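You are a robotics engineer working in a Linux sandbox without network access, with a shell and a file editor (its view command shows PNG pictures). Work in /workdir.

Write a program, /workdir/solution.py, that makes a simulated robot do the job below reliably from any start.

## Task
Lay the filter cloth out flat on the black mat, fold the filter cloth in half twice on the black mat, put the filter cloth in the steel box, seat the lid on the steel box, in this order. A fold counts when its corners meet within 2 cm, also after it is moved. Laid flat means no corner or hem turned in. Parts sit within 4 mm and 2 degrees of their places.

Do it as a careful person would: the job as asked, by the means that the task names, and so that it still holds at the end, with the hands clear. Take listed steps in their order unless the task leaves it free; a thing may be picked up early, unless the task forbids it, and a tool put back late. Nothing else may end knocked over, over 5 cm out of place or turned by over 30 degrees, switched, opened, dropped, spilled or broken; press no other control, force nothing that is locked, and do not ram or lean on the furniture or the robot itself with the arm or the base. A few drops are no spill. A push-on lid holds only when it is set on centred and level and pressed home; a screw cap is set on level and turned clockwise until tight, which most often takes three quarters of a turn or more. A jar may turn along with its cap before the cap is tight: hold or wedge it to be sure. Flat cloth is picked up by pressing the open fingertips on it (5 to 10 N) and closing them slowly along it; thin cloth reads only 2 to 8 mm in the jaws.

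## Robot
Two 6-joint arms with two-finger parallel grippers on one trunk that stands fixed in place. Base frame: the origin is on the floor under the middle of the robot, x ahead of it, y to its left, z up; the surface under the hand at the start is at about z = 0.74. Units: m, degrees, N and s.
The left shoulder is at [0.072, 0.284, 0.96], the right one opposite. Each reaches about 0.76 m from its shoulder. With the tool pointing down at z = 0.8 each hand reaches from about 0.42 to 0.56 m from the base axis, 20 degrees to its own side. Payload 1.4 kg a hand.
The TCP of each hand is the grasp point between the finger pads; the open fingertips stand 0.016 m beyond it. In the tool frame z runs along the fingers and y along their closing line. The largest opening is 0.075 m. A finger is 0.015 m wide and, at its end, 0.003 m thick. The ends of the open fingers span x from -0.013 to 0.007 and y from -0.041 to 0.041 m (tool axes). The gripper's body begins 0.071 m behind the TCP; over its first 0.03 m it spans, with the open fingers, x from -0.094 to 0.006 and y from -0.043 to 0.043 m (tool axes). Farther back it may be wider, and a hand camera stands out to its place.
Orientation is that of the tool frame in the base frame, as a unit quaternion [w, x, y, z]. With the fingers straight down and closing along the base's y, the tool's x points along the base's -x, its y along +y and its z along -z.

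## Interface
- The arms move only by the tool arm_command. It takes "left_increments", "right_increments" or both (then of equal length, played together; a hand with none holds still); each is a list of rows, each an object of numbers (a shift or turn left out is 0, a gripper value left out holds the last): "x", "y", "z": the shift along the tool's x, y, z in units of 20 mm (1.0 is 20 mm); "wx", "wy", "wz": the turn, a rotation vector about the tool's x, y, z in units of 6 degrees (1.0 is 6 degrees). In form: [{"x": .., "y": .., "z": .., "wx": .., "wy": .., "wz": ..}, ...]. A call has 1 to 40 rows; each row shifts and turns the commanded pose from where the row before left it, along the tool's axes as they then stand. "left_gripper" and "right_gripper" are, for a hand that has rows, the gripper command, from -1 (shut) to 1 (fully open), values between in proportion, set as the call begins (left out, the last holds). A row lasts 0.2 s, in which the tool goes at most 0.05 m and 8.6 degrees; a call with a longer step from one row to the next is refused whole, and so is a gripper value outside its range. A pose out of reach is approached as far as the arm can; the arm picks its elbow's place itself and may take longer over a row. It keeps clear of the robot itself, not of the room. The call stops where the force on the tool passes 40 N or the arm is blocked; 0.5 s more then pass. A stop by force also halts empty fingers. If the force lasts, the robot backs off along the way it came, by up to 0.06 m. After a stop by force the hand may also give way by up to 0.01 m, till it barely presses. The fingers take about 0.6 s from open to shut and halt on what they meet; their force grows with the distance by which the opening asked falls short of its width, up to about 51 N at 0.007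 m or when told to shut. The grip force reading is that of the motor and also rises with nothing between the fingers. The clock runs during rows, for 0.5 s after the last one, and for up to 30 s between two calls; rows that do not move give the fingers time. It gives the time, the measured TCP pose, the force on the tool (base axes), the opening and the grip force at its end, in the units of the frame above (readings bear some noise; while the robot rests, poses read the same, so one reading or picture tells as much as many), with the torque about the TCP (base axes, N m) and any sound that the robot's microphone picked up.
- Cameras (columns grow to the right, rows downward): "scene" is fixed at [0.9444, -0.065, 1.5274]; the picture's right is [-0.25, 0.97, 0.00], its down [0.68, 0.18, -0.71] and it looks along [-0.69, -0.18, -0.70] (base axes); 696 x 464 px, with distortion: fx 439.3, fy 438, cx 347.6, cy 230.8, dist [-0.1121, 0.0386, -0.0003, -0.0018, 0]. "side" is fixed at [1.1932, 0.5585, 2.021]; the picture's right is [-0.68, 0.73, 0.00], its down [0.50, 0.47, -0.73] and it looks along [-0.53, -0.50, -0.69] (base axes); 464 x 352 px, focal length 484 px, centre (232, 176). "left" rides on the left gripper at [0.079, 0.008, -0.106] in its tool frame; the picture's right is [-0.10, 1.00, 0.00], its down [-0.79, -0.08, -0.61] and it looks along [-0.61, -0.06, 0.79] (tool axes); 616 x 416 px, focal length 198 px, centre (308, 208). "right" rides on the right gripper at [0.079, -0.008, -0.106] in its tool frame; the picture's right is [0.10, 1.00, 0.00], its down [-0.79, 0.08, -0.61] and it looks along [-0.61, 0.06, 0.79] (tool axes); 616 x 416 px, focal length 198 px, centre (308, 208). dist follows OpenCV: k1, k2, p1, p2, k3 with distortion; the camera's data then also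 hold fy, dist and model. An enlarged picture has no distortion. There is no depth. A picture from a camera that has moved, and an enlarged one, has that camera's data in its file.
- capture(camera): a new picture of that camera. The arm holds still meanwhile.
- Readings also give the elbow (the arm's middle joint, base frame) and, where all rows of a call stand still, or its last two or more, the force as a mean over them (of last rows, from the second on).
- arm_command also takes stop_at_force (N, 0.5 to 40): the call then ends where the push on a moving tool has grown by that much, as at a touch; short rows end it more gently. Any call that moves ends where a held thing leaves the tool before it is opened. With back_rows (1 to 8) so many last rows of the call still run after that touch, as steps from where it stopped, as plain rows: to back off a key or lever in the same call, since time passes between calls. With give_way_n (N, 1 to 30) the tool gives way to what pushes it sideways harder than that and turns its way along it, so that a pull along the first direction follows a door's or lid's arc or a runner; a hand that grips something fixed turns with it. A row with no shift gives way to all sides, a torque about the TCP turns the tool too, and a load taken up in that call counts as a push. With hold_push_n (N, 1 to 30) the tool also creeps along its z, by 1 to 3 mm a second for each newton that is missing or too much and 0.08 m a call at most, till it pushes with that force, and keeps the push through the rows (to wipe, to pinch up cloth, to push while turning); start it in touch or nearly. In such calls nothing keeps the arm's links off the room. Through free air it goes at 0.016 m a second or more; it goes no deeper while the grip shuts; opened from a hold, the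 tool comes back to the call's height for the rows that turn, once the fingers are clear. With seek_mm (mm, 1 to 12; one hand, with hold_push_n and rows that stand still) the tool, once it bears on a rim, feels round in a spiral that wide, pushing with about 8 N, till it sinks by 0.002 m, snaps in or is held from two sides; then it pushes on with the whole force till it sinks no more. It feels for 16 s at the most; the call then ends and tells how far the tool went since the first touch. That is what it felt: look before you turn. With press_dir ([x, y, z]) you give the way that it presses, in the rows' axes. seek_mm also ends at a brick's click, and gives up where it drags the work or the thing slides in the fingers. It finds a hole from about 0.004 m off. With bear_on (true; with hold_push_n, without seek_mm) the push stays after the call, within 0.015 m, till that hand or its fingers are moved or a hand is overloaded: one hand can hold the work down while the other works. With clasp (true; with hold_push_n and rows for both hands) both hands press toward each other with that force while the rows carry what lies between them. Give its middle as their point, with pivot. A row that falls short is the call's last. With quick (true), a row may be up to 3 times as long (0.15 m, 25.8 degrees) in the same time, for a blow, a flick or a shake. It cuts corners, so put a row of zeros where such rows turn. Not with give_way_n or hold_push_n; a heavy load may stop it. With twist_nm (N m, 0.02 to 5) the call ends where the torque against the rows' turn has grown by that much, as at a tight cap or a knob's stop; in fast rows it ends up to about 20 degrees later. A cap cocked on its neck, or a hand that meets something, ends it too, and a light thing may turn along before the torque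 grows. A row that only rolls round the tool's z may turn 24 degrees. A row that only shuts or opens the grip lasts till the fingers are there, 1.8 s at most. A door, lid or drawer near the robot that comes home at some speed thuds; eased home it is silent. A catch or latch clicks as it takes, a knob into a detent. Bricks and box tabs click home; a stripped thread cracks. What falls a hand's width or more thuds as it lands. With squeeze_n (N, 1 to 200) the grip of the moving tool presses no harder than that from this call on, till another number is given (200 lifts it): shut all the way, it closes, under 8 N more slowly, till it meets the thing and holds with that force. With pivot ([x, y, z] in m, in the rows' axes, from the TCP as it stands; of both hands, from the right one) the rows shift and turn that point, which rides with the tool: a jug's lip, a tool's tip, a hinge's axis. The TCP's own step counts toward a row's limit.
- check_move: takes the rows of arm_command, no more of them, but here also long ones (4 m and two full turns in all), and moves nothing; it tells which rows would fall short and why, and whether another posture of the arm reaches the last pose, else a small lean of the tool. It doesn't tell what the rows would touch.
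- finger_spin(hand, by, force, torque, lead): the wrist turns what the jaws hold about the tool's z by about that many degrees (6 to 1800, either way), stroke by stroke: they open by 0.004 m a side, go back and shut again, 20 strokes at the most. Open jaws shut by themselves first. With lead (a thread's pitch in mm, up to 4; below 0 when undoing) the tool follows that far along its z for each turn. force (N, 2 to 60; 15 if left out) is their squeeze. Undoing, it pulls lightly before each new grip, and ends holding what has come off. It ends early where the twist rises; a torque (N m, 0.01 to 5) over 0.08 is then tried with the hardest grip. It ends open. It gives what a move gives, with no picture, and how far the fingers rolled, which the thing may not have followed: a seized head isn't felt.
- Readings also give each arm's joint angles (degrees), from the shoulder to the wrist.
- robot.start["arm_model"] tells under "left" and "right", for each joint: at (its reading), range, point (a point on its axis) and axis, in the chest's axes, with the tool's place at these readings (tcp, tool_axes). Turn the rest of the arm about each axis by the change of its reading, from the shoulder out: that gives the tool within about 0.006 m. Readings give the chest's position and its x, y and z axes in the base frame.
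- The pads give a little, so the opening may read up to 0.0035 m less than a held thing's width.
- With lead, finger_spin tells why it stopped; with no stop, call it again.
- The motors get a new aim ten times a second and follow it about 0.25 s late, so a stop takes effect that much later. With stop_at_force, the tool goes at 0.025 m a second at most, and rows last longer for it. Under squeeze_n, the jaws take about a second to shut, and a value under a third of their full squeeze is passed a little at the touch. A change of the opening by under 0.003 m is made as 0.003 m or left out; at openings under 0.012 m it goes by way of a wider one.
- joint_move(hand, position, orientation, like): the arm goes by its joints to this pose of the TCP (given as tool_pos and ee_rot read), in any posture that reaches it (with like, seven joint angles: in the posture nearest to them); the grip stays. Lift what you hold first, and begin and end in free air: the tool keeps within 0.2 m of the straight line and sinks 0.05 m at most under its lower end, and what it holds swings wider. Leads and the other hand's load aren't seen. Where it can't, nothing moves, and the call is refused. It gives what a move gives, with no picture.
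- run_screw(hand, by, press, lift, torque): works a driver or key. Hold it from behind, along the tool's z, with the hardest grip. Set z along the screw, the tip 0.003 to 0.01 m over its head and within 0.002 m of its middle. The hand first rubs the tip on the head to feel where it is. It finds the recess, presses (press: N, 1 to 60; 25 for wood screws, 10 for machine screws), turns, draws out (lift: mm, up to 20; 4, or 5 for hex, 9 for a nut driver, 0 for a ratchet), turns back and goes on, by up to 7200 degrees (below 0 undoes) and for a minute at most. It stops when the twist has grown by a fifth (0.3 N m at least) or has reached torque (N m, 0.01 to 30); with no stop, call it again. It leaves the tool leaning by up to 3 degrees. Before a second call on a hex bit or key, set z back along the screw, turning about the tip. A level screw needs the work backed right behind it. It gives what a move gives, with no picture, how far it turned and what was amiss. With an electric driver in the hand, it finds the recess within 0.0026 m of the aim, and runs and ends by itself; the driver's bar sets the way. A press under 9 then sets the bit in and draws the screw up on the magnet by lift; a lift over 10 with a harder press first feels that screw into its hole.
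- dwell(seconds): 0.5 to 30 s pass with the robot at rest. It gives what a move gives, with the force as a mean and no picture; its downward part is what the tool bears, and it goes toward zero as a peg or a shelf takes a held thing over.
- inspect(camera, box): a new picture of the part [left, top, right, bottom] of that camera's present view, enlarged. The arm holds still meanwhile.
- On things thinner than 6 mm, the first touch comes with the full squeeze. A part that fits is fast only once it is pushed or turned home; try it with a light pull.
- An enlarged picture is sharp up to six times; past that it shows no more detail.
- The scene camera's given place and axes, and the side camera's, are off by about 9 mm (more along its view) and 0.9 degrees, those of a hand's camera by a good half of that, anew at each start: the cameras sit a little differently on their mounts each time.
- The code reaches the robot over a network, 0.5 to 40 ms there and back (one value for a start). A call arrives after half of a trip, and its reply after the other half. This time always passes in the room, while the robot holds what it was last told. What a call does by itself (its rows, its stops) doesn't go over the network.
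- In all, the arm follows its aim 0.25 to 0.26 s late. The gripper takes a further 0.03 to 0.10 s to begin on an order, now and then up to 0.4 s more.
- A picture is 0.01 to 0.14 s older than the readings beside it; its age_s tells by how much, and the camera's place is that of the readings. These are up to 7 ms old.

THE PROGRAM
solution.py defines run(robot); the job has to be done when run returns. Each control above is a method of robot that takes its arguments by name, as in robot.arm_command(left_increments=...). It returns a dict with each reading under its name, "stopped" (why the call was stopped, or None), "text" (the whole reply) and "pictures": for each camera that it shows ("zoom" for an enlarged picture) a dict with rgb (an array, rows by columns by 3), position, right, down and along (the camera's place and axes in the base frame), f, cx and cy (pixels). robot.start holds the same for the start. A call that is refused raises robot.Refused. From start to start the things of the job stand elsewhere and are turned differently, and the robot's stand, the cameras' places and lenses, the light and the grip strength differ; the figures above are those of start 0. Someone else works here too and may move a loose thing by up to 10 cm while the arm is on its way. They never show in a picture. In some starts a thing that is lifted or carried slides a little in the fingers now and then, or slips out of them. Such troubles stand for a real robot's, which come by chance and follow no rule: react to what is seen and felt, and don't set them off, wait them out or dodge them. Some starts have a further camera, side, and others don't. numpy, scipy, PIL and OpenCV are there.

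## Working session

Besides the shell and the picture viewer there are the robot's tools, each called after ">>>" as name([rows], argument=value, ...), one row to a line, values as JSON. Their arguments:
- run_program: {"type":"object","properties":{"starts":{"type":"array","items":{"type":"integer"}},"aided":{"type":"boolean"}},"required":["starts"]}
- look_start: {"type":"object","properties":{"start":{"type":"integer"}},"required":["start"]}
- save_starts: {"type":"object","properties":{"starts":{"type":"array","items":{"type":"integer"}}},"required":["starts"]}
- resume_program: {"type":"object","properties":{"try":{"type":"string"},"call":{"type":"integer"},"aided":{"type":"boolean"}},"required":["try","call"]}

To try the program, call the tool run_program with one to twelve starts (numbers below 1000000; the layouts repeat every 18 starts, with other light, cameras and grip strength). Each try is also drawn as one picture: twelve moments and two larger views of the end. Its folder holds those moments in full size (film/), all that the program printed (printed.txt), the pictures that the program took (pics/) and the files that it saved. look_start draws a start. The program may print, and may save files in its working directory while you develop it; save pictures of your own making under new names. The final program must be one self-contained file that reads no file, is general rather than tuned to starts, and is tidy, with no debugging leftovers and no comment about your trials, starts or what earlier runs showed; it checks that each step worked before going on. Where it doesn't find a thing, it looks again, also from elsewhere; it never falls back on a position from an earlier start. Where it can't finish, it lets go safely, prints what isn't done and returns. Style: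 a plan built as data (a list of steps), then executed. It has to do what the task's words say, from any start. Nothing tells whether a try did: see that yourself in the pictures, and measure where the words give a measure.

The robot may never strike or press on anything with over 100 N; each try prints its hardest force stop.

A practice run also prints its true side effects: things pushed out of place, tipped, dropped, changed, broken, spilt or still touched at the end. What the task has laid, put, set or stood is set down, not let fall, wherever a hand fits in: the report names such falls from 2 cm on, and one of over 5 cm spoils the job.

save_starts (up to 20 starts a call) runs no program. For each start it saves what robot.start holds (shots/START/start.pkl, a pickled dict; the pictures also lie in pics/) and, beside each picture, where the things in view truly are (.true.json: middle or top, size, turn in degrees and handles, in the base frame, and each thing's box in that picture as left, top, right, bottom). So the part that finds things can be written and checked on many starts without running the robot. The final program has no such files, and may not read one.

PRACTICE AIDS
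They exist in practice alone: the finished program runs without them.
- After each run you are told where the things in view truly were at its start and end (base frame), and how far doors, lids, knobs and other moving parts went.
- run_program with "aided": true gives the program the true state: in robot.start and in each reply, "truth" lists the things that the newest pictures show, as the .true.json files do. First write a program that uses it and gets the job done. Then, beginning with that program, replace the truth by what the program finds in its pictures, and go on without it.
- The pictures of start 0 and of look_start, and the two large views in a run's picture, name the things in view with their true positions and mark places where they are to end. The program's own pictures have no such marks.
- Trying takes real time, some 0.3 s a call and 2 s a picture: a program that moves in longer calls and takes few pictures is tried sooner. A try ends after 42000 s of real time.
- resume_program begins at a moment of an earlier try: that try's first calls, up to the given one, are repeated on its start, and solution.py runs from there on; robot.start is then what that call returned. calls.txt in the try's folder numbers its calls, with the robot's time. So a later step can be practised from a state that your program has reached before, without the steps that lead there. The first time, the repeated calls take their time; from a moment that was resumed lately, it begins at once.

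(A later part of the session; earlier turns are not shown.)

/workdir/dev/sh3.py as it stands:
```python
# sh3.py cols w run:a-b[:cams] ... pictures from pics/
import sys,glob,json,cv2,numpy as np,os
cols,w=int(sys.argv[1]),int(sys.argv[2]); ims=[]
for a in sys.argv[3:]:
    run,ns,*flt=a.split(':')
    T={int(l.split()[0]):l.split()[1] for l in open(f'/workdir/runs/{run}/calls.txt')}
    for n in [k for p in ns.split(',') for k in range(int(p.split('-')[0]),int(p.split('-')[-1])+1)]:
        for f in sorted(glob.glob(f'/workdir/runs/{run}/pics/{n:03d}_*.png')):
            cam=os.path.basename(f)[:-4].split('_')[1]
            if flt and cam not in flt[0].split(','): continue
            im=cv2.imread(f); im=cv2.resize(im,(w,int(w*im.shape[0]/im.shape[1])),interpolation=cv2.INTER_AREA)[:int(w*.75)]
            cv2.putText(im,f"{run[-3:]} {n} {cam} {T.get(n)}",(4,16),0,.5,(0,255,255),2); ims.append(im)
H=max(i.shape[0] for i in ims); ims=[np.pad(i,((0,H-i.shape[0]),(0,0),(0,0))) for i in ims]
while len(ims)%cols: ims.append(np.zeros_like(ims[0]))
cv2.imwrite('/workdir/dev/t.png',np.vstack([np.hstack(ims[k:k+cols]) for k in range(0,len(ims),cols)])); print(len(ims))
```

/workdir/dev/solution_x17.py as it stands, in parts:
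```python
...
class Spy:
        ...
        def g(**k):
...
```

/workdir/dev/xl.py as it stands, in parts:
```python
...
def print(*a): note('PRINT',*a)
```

View /workdir/dev/t.png

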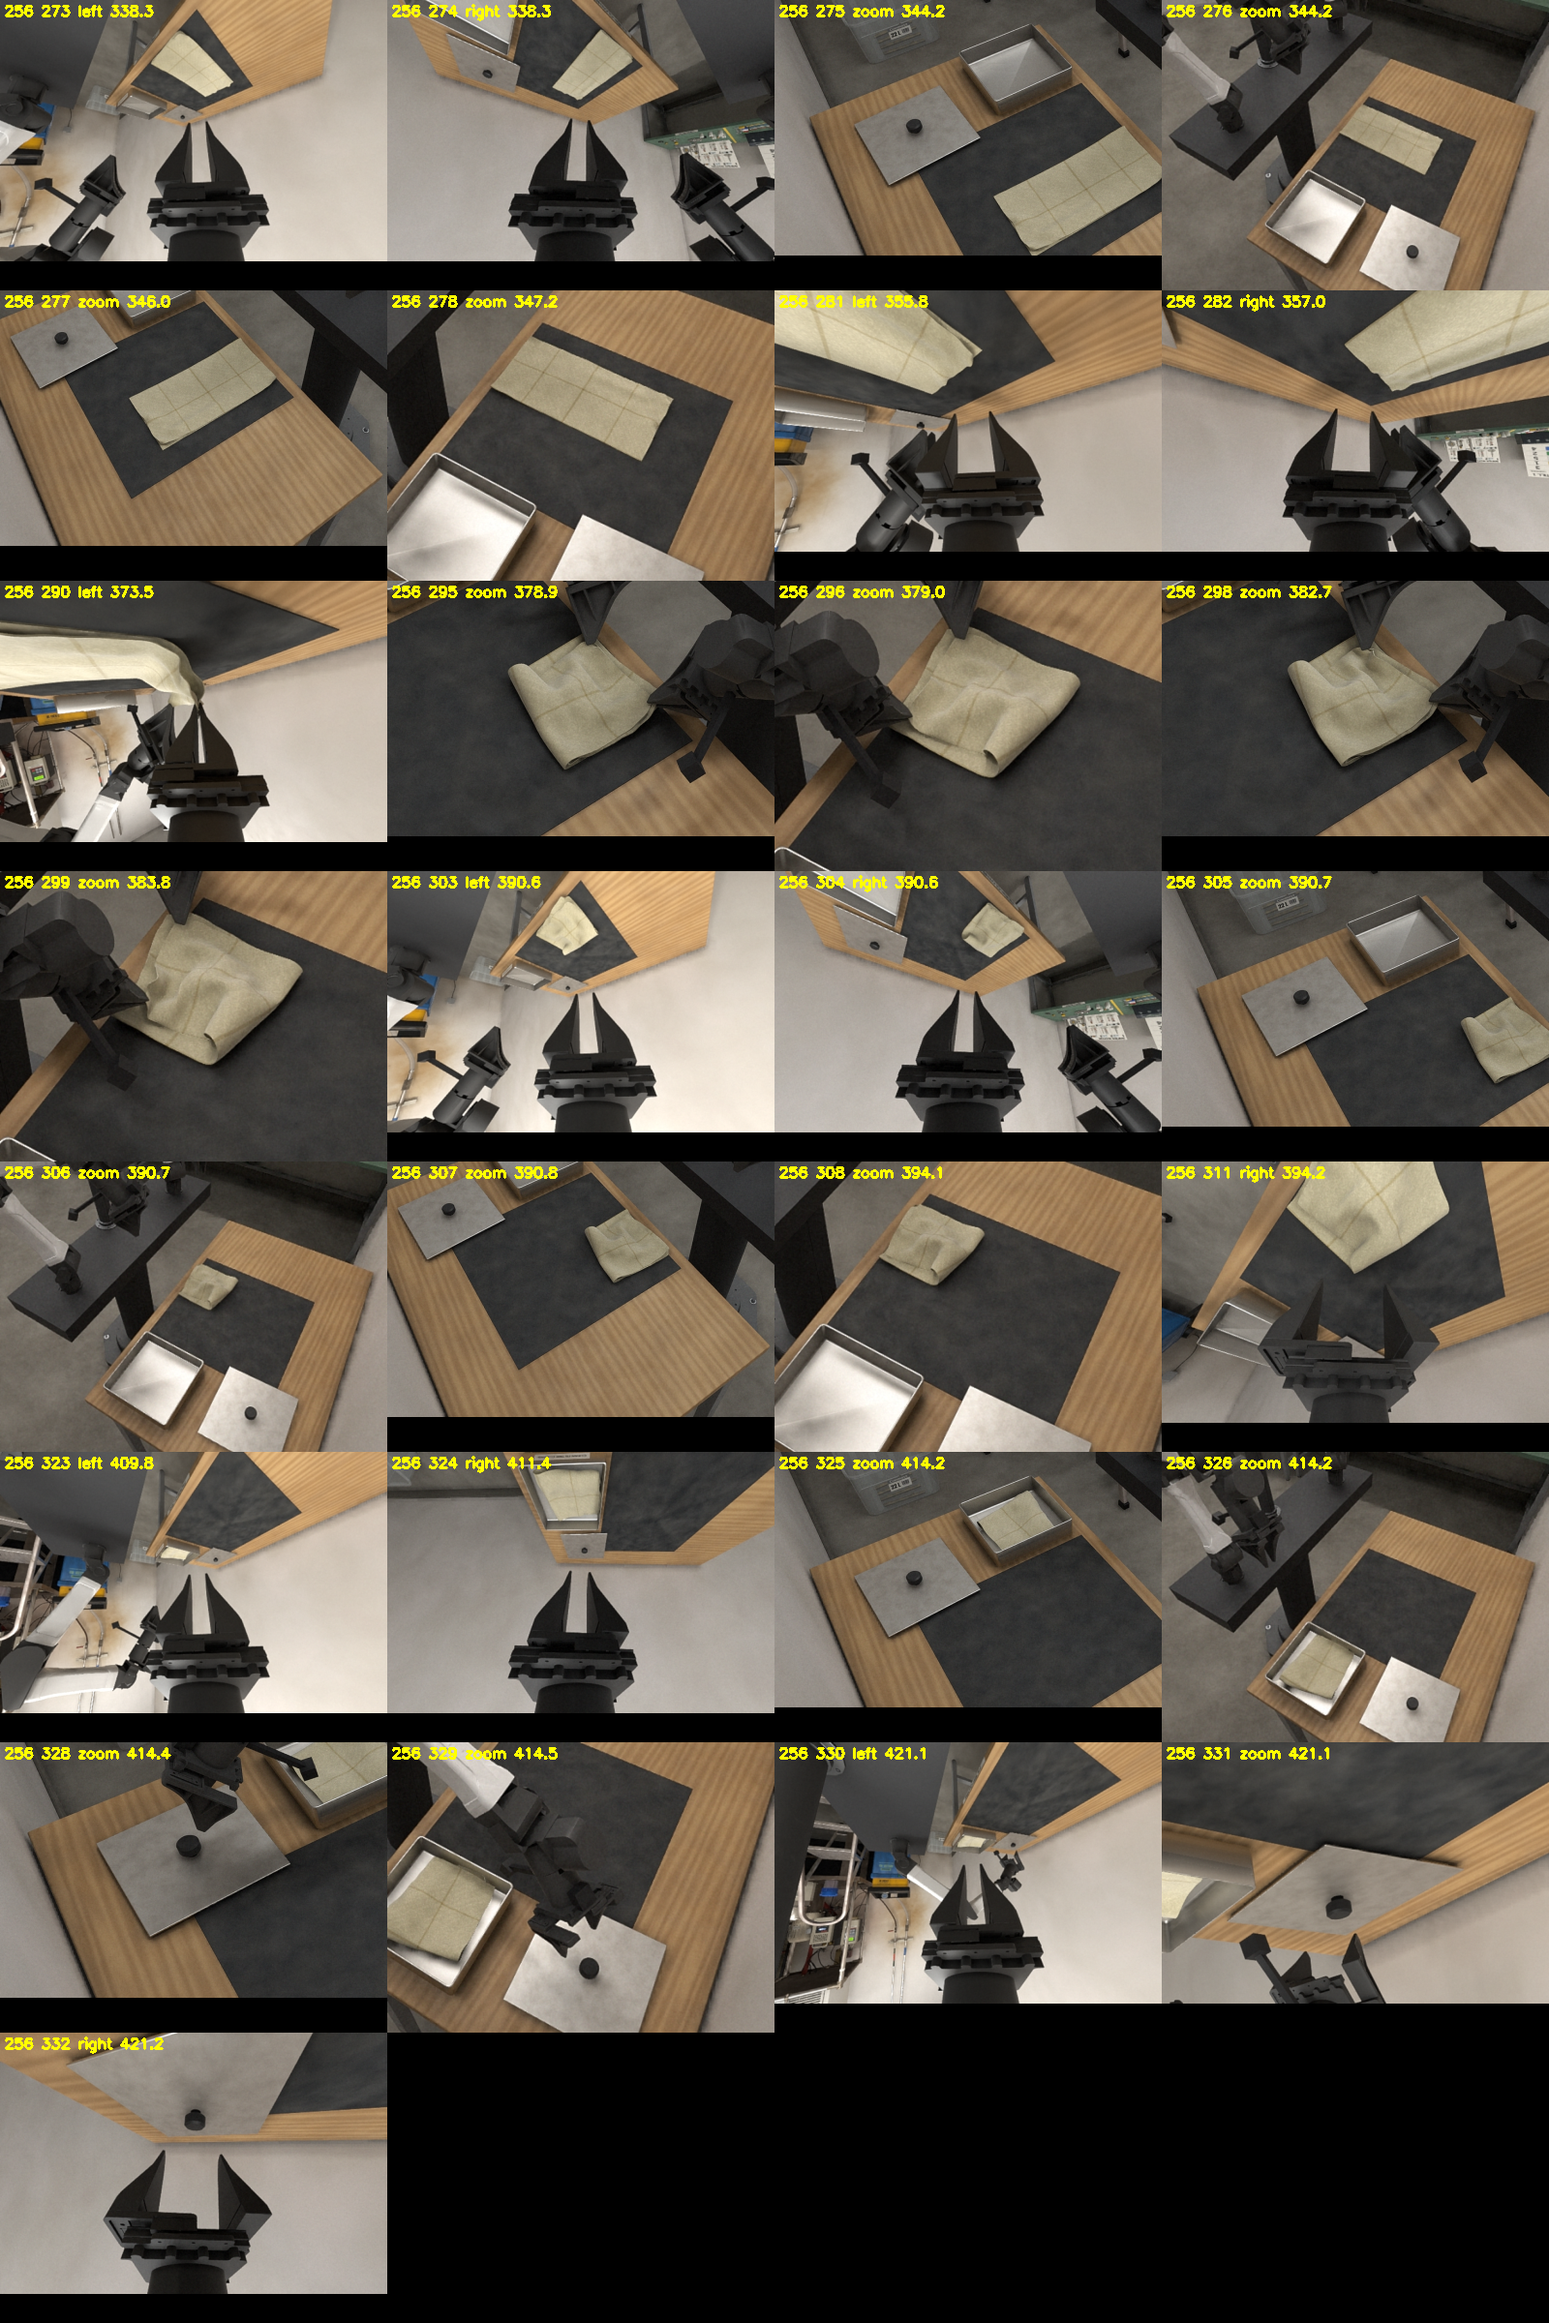

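```bash
cd /workdir; python3 dev/sh3.py 3 620 061_start256:277,278,281,295,296,282,298,299,290,307,308,311
```

```text
12
```

View /workdir/dev/t.png

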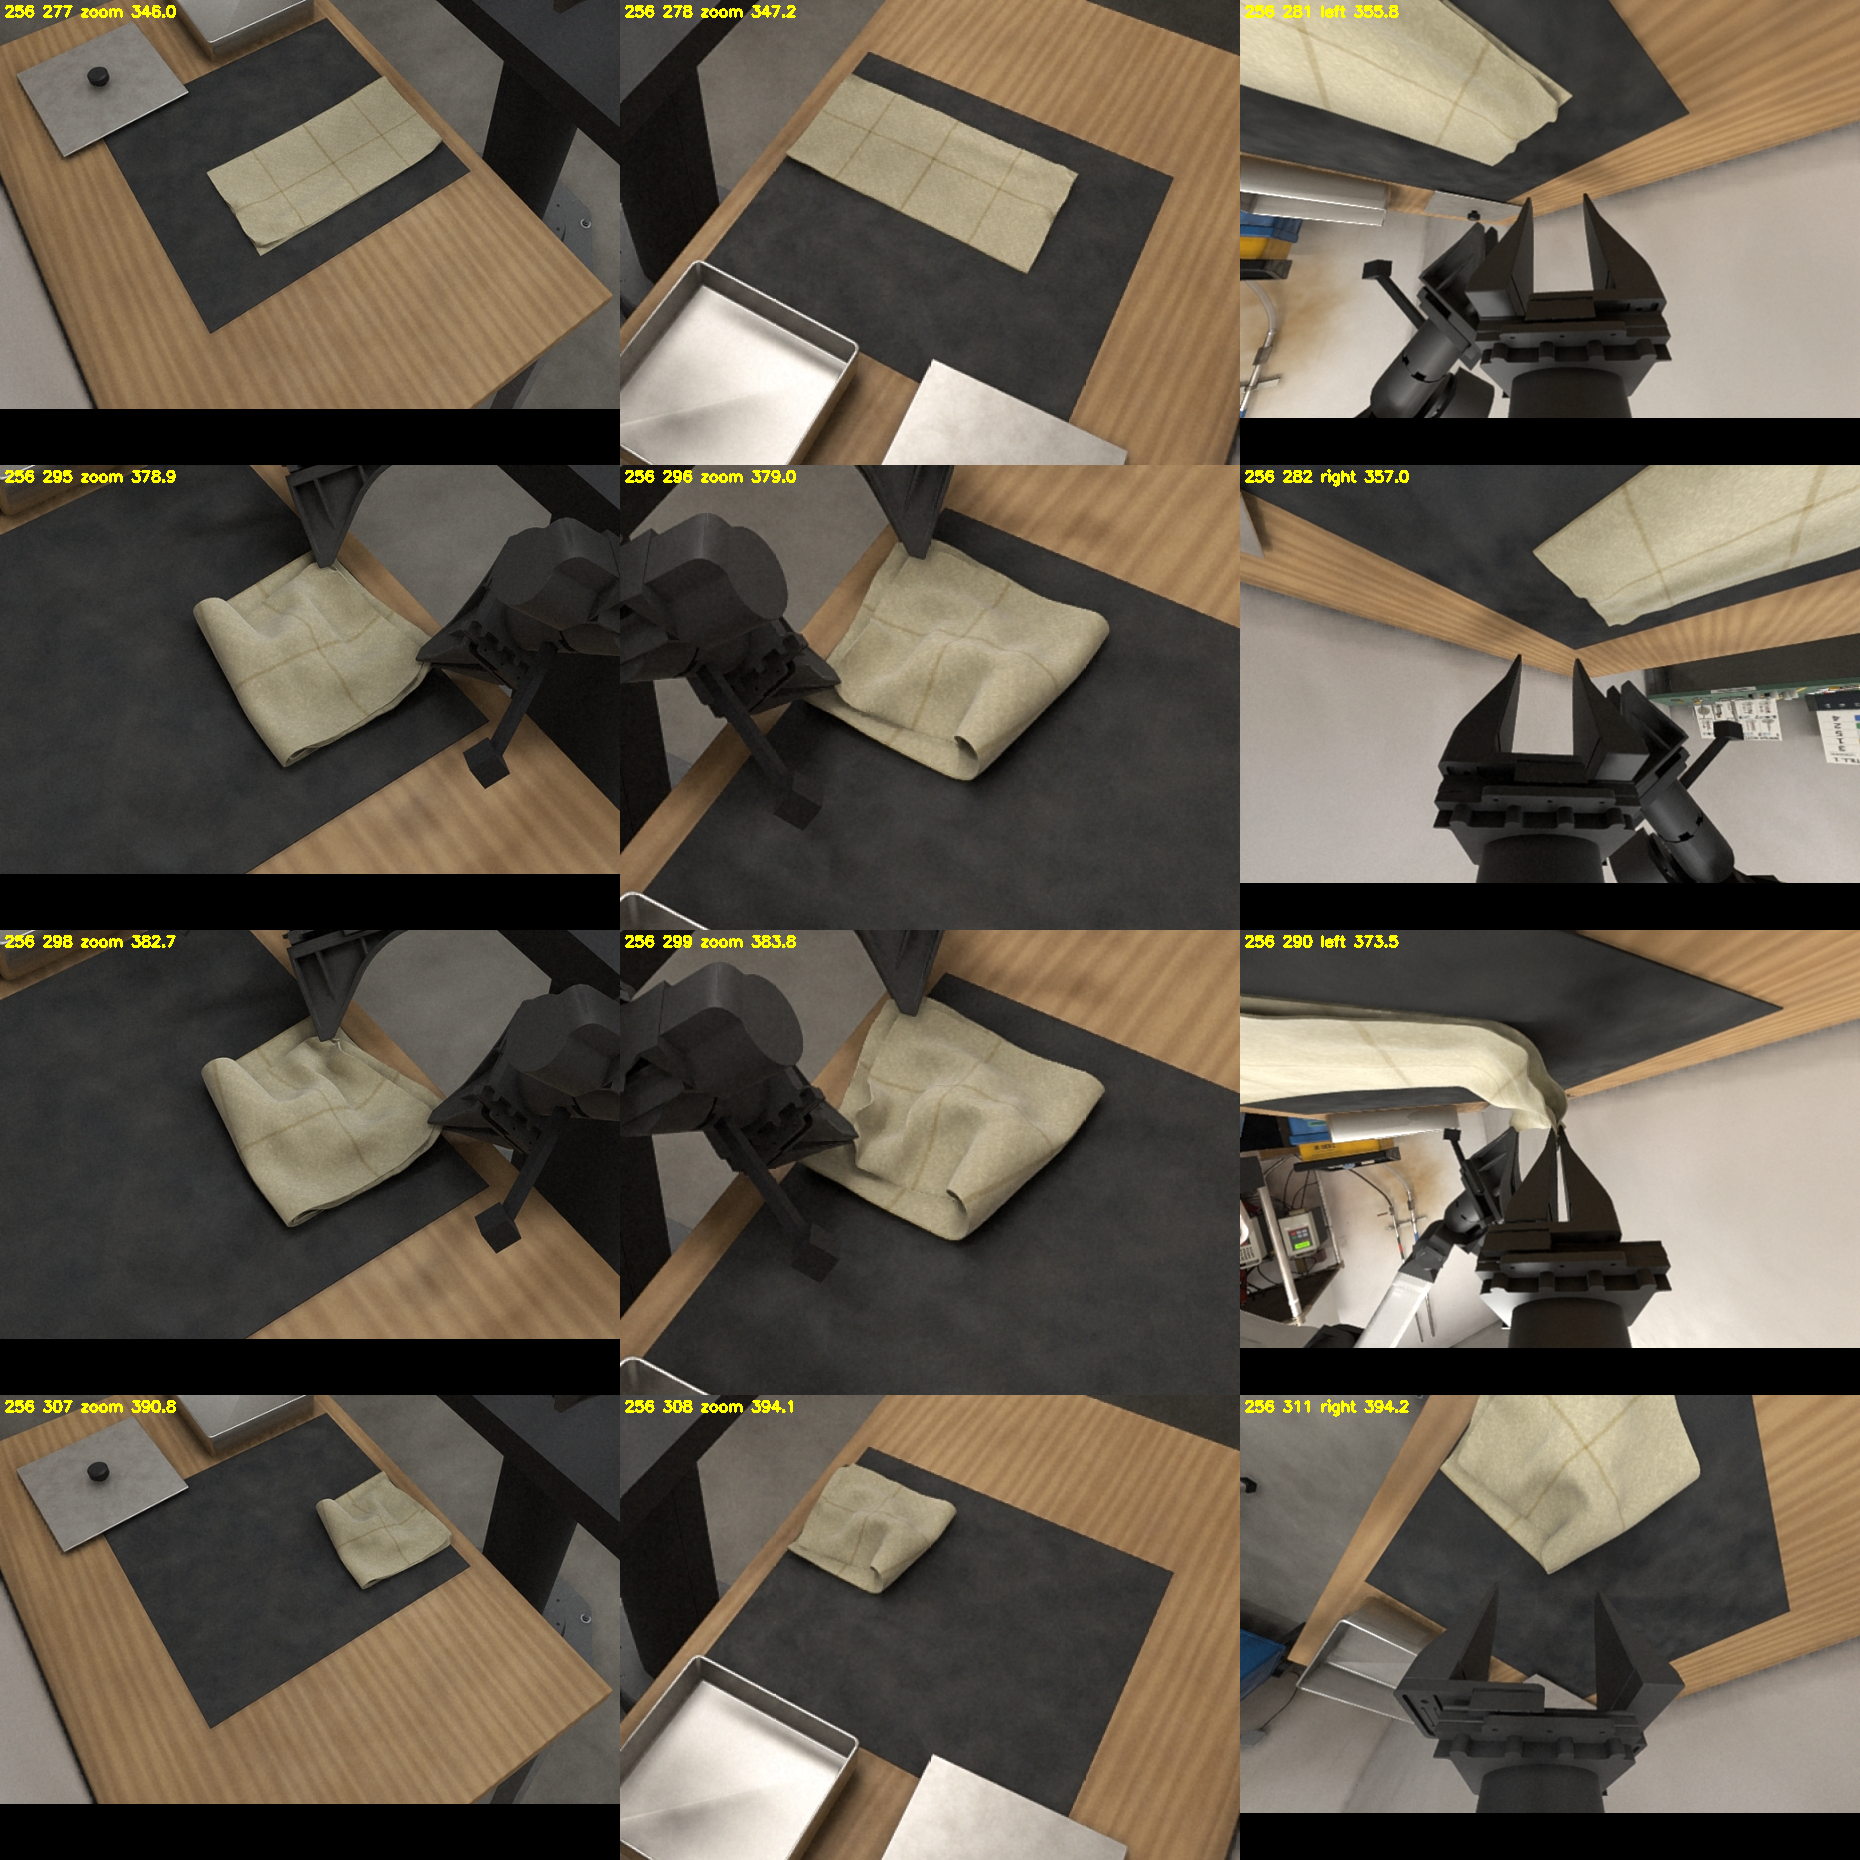

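```bash
cd /workdir; cat > dev/lk.py <<'E'
# lk.py run : groups of consecutive pictures
import sys,glob,os
for run in sys.argv[1:]:
    P=sorted((int(os.path.basename(f).split('_')[0]),os.path.basename(f)[:-4].split('_')[1]) for f in glob.glob(f'/workdir/runs/{run}/pics/*.png'))
    G=[]
    for n,c in P:
        if G and n-G[-1][-1][0]<=1: G[-1].append((n,c))
        else: G.append([(n,c)])
    print(run,' '.join(f"{g[0][0]}:{''.join(c[0] for _,c in g)}" for g in G))
E
python3 dev/lk.py 061_start254 061_start258
```

```text
061_start254 0:lrss 2:lr 6:lr 9:lr 13:lr 16:zzlzrz 24:lrzzzz 32:l 48:lrzzzz 56:lr 79:lrzzzz 87:lr 107:lrzzzzzzzzzzzzzzzzzzzz 131:l 144:lrzzzzzzzzzzzzzzzzzzzz 167:l 180:lrzzzz 188:lr 206:lrzzzz 214:lr 231:lrzzzzzzzzzzzzzzzzzzzz 254:l 267:lrzzzzzzzzzzzzzzzzzzzz 290:lr 308:lrzzzzzzzzzzzzzzzzzzzz 332:r 344:lrzzzzzzzzzzzzzzzzzzzz 367:lr 383:lrzzzz 391:lr 408:lrzzzzzzzzzzzzzzzzzzzz 431:r 443:lrzzzz 450:lr 468:lrzzzzzzzzzzzzzzzzzzzz 491:l 506:lrzzzzzzzzzzzzzzzzzzzz 529:l 541:lrzzzz 548:lr 565:lrzzzzzzzzzzzzzzzzzzzz 588:r 600:lrzzzz 607:lr 623:lrzzzzzzzzzzzzzzzzzzzz 646:lr 665:lrzzzz 672:r 685:lrzzzz
061_start258 0:lrss 2:lr 6:lr 9:lr 13:lr 16:zzlzrz 24:lrzzzz 32:zzlzr 50:lrzzzz 58:zzlzr 78:lrzzzz 86:l 102:lrzzzz 109:lr 129:lrzzzzzzzzzzzzzzzzzzzz 153:l 166:lrzzzzzzzzzzzzzzzzzzzz 189:l 206:lrzzzzzzzzzzzzzzzzzzzz 230:r 234:r 238:r 245:l 250:l 254:l 258:l 262:l 272:l 277:l 281:l 285:l 289:l 308:lrzzzz 316:l 318:lr 327:l 332:zz 336:zz 342:lrzzzz 350:l 365:l 378:lrzzzz 385:l 398:lrzzzz 406:lr 427:lrzzzz 435:l 437:lr 453:lrzzzz 460:l 462:lr 478:lrzzzz 485:l 487:lr 506:lrzzzzz 514:zzzzzzzzzzzzzzz 530:l 541:lrzzzzzzzzzzzzzzzzz 561:zzz 565:l 576:lrzzzz 583:l 586:lr 604:lrzzzzz 612:zzzzzzzzzzzzzzz 628:l 639:lrzzzzzzzzzzzzzzzzzzzz 663:l 674:lrzzzzzzzzzzzzzzzzzzzz 697:l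 699:lr 718:lrzzzzzzzzzzzzzzzzzzzz 741:r 753:lrzzzzzzzzzzzzzzzzzzzz 776:r 780:r 784:r 791:l 795:l 799:l 803:l 823:lrzzzz 830:l 832:lr 841:l 845:zz 849:zz 855:lrzzzz 862:r 877:lrzz 882:zzlzr 894:zzlz 900:zzlz 924:lrzz 929:rz 932:rzzzlz
```

>>> look_start(start=252)

```text
time_s: 0.0
left_tool_pos: [0.269, -0.0413, 0.9646]
left_ee_rot: [0.002, 0.008, 1.0, -0.011]
left_wrist_force: [0.2, 0.4, -0.2]
left_torque: [-0.03, -0.02, -0.04]
left_grip_width: 0.075
left_finger_force: 0.1
left_joint angles: [53.3, 34.6, 0.0, 62.8, 81.5, 89.4, 52.4]
left_elbow: [0.162, 0.1639, 1.177]
right_tool_pos: [0.1851, -0.6268, 0.9526]
right_ee_rot: [-0.014, 0.009, 1.0, 0.004]
right_wrist_force: [0.3, 0.2, 0.9]
right_torque: [-0.01, 0.02, -0.01]
right_grip_width: 0.075
right_finger_force: 0.1
right_joint angles: [-62.2, 22.7, 0.0, 83.8, 74.7, 91.2, -61.2]
right_elbow: [0.1169, -0.408, 1.204]
chest position: [-0.0, -0.0, 0.96]
chest axes: [[1.0, 0.0, 0.0], [0.0, 1.0, 0.0], [0.0, 0.0, 1.0]]
pictures: runs/062_start252/pics/000_scene.png, runs/062_start252/pics/000_right.png, runs/062_start252/pics/000_left.png, runs/062_start252/pics/000_side.png
```

```bash
cd /workdir; python3 dev/sh3.py 4 470 061_start254:84,112,149,185,211,236,272,313,349,388,413,448,473,511,546,570,605,628,670,690
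```

```text
20
```

View /workdir/dev/t.png

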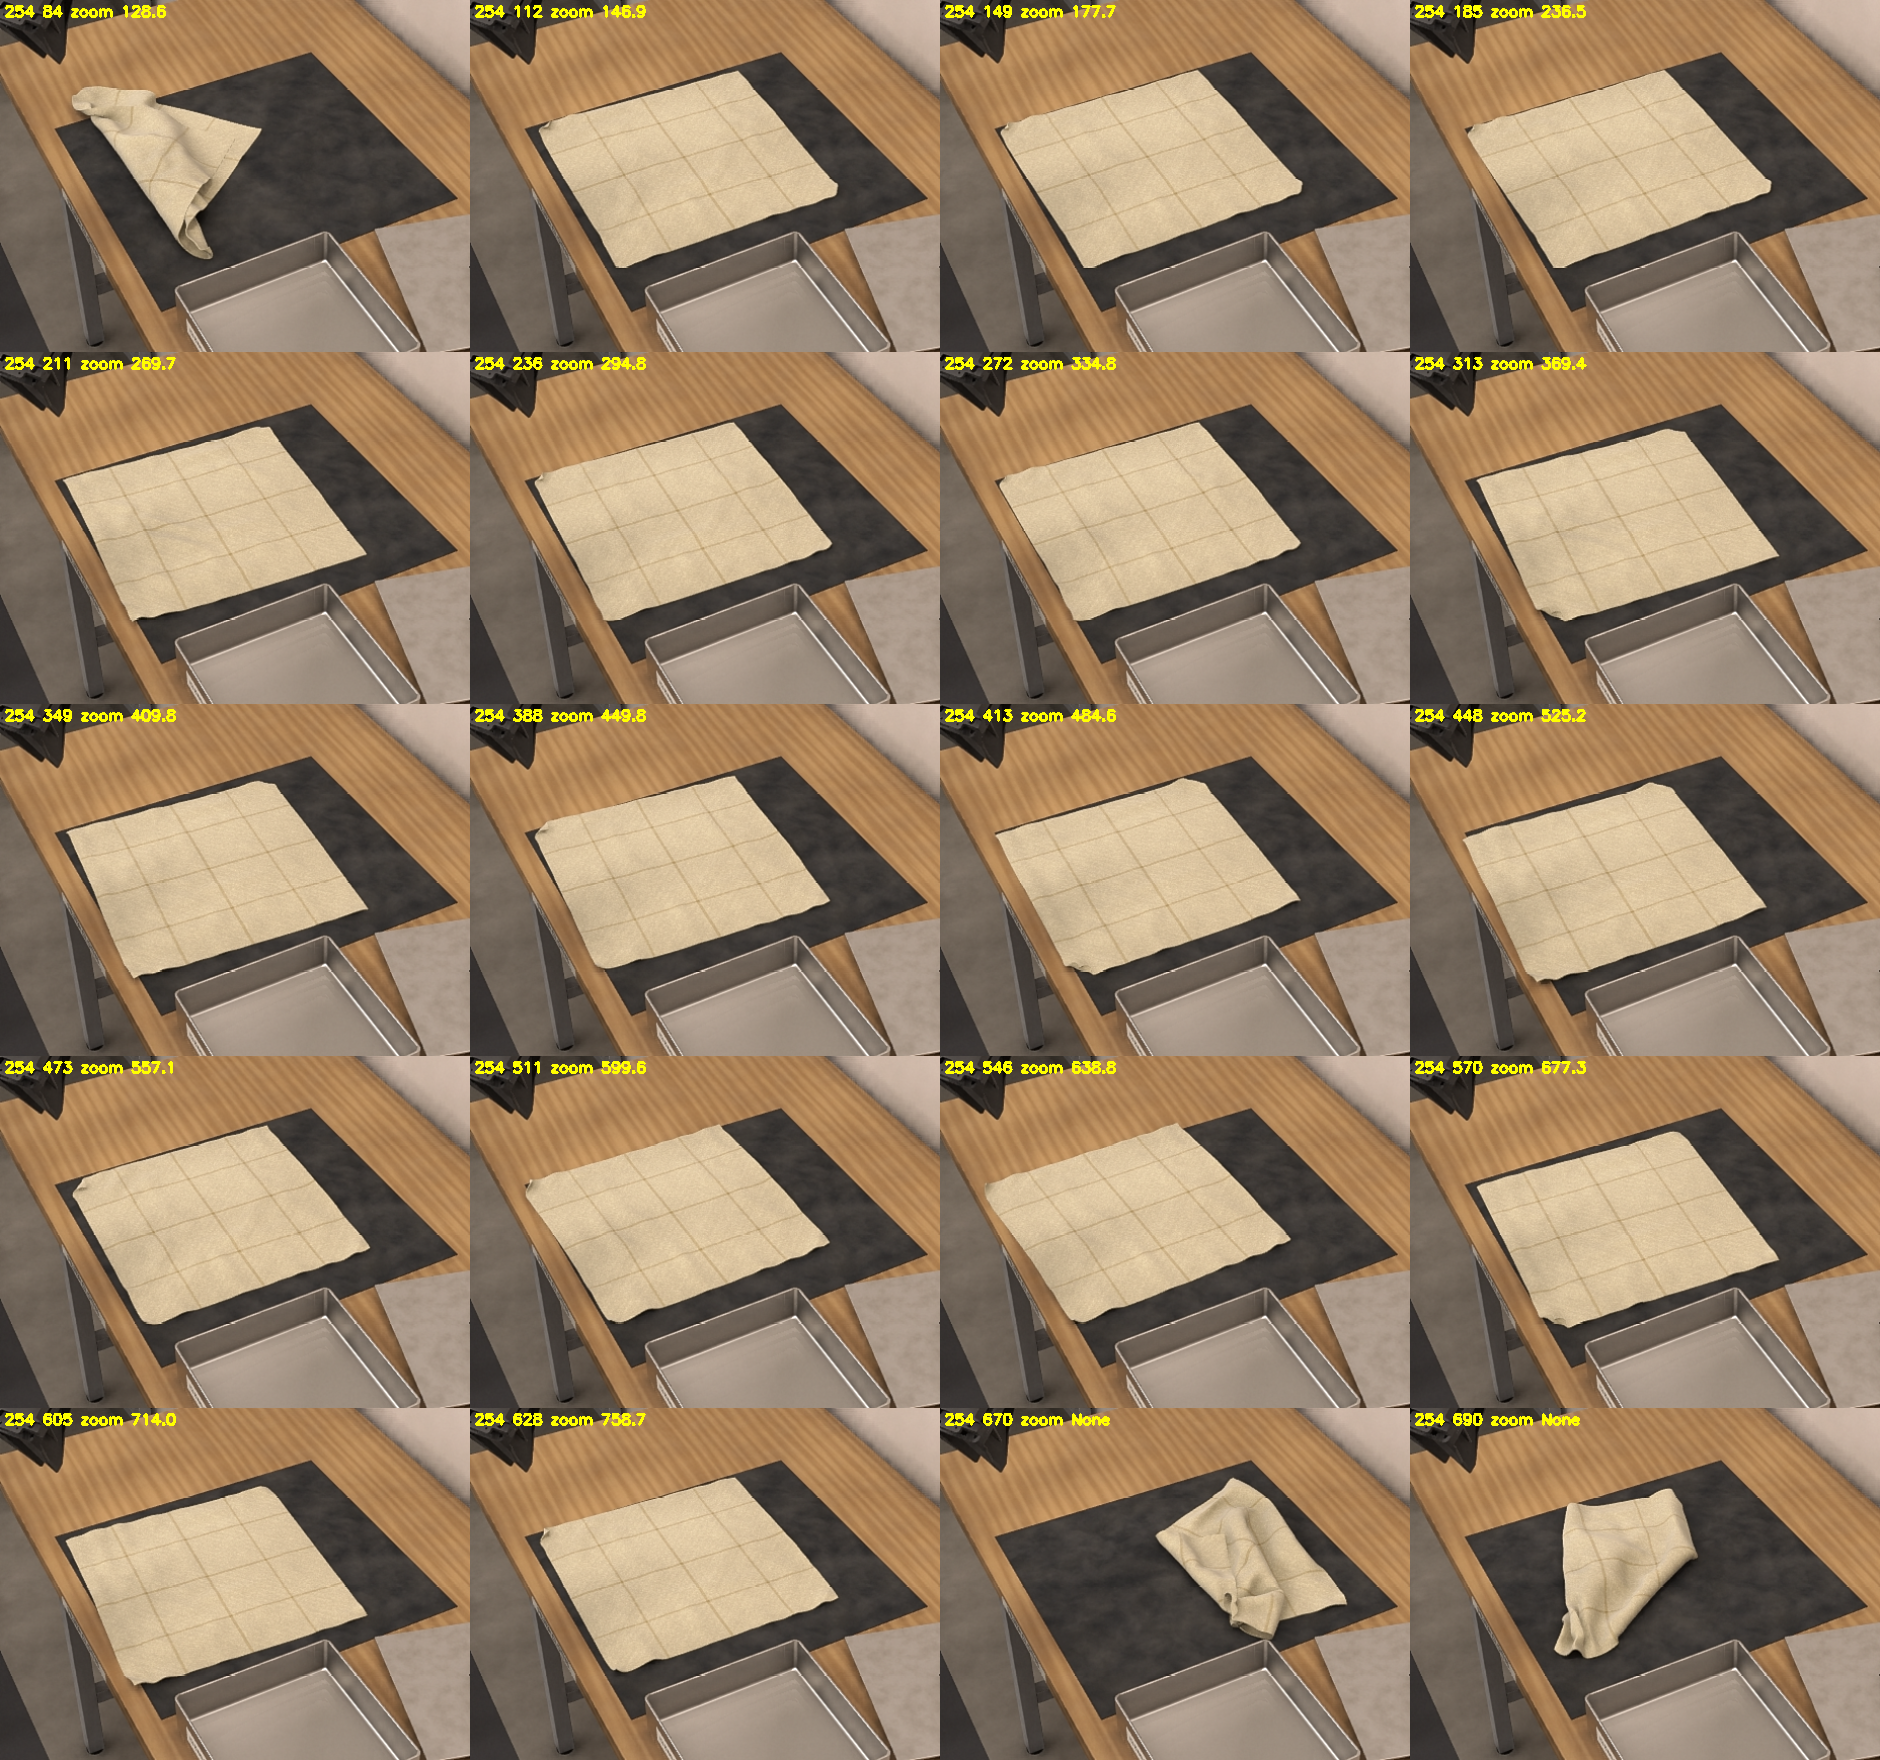

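```bash
cd /workdir; python3 dev/sh3.py 5 380 061_start258:134,171,211,230,234,238,245,250,254,258,262,272,277,281,285,289,313,316,318,319,327,332,333,336,337,346,347,350,365,383
```

```text
30
```

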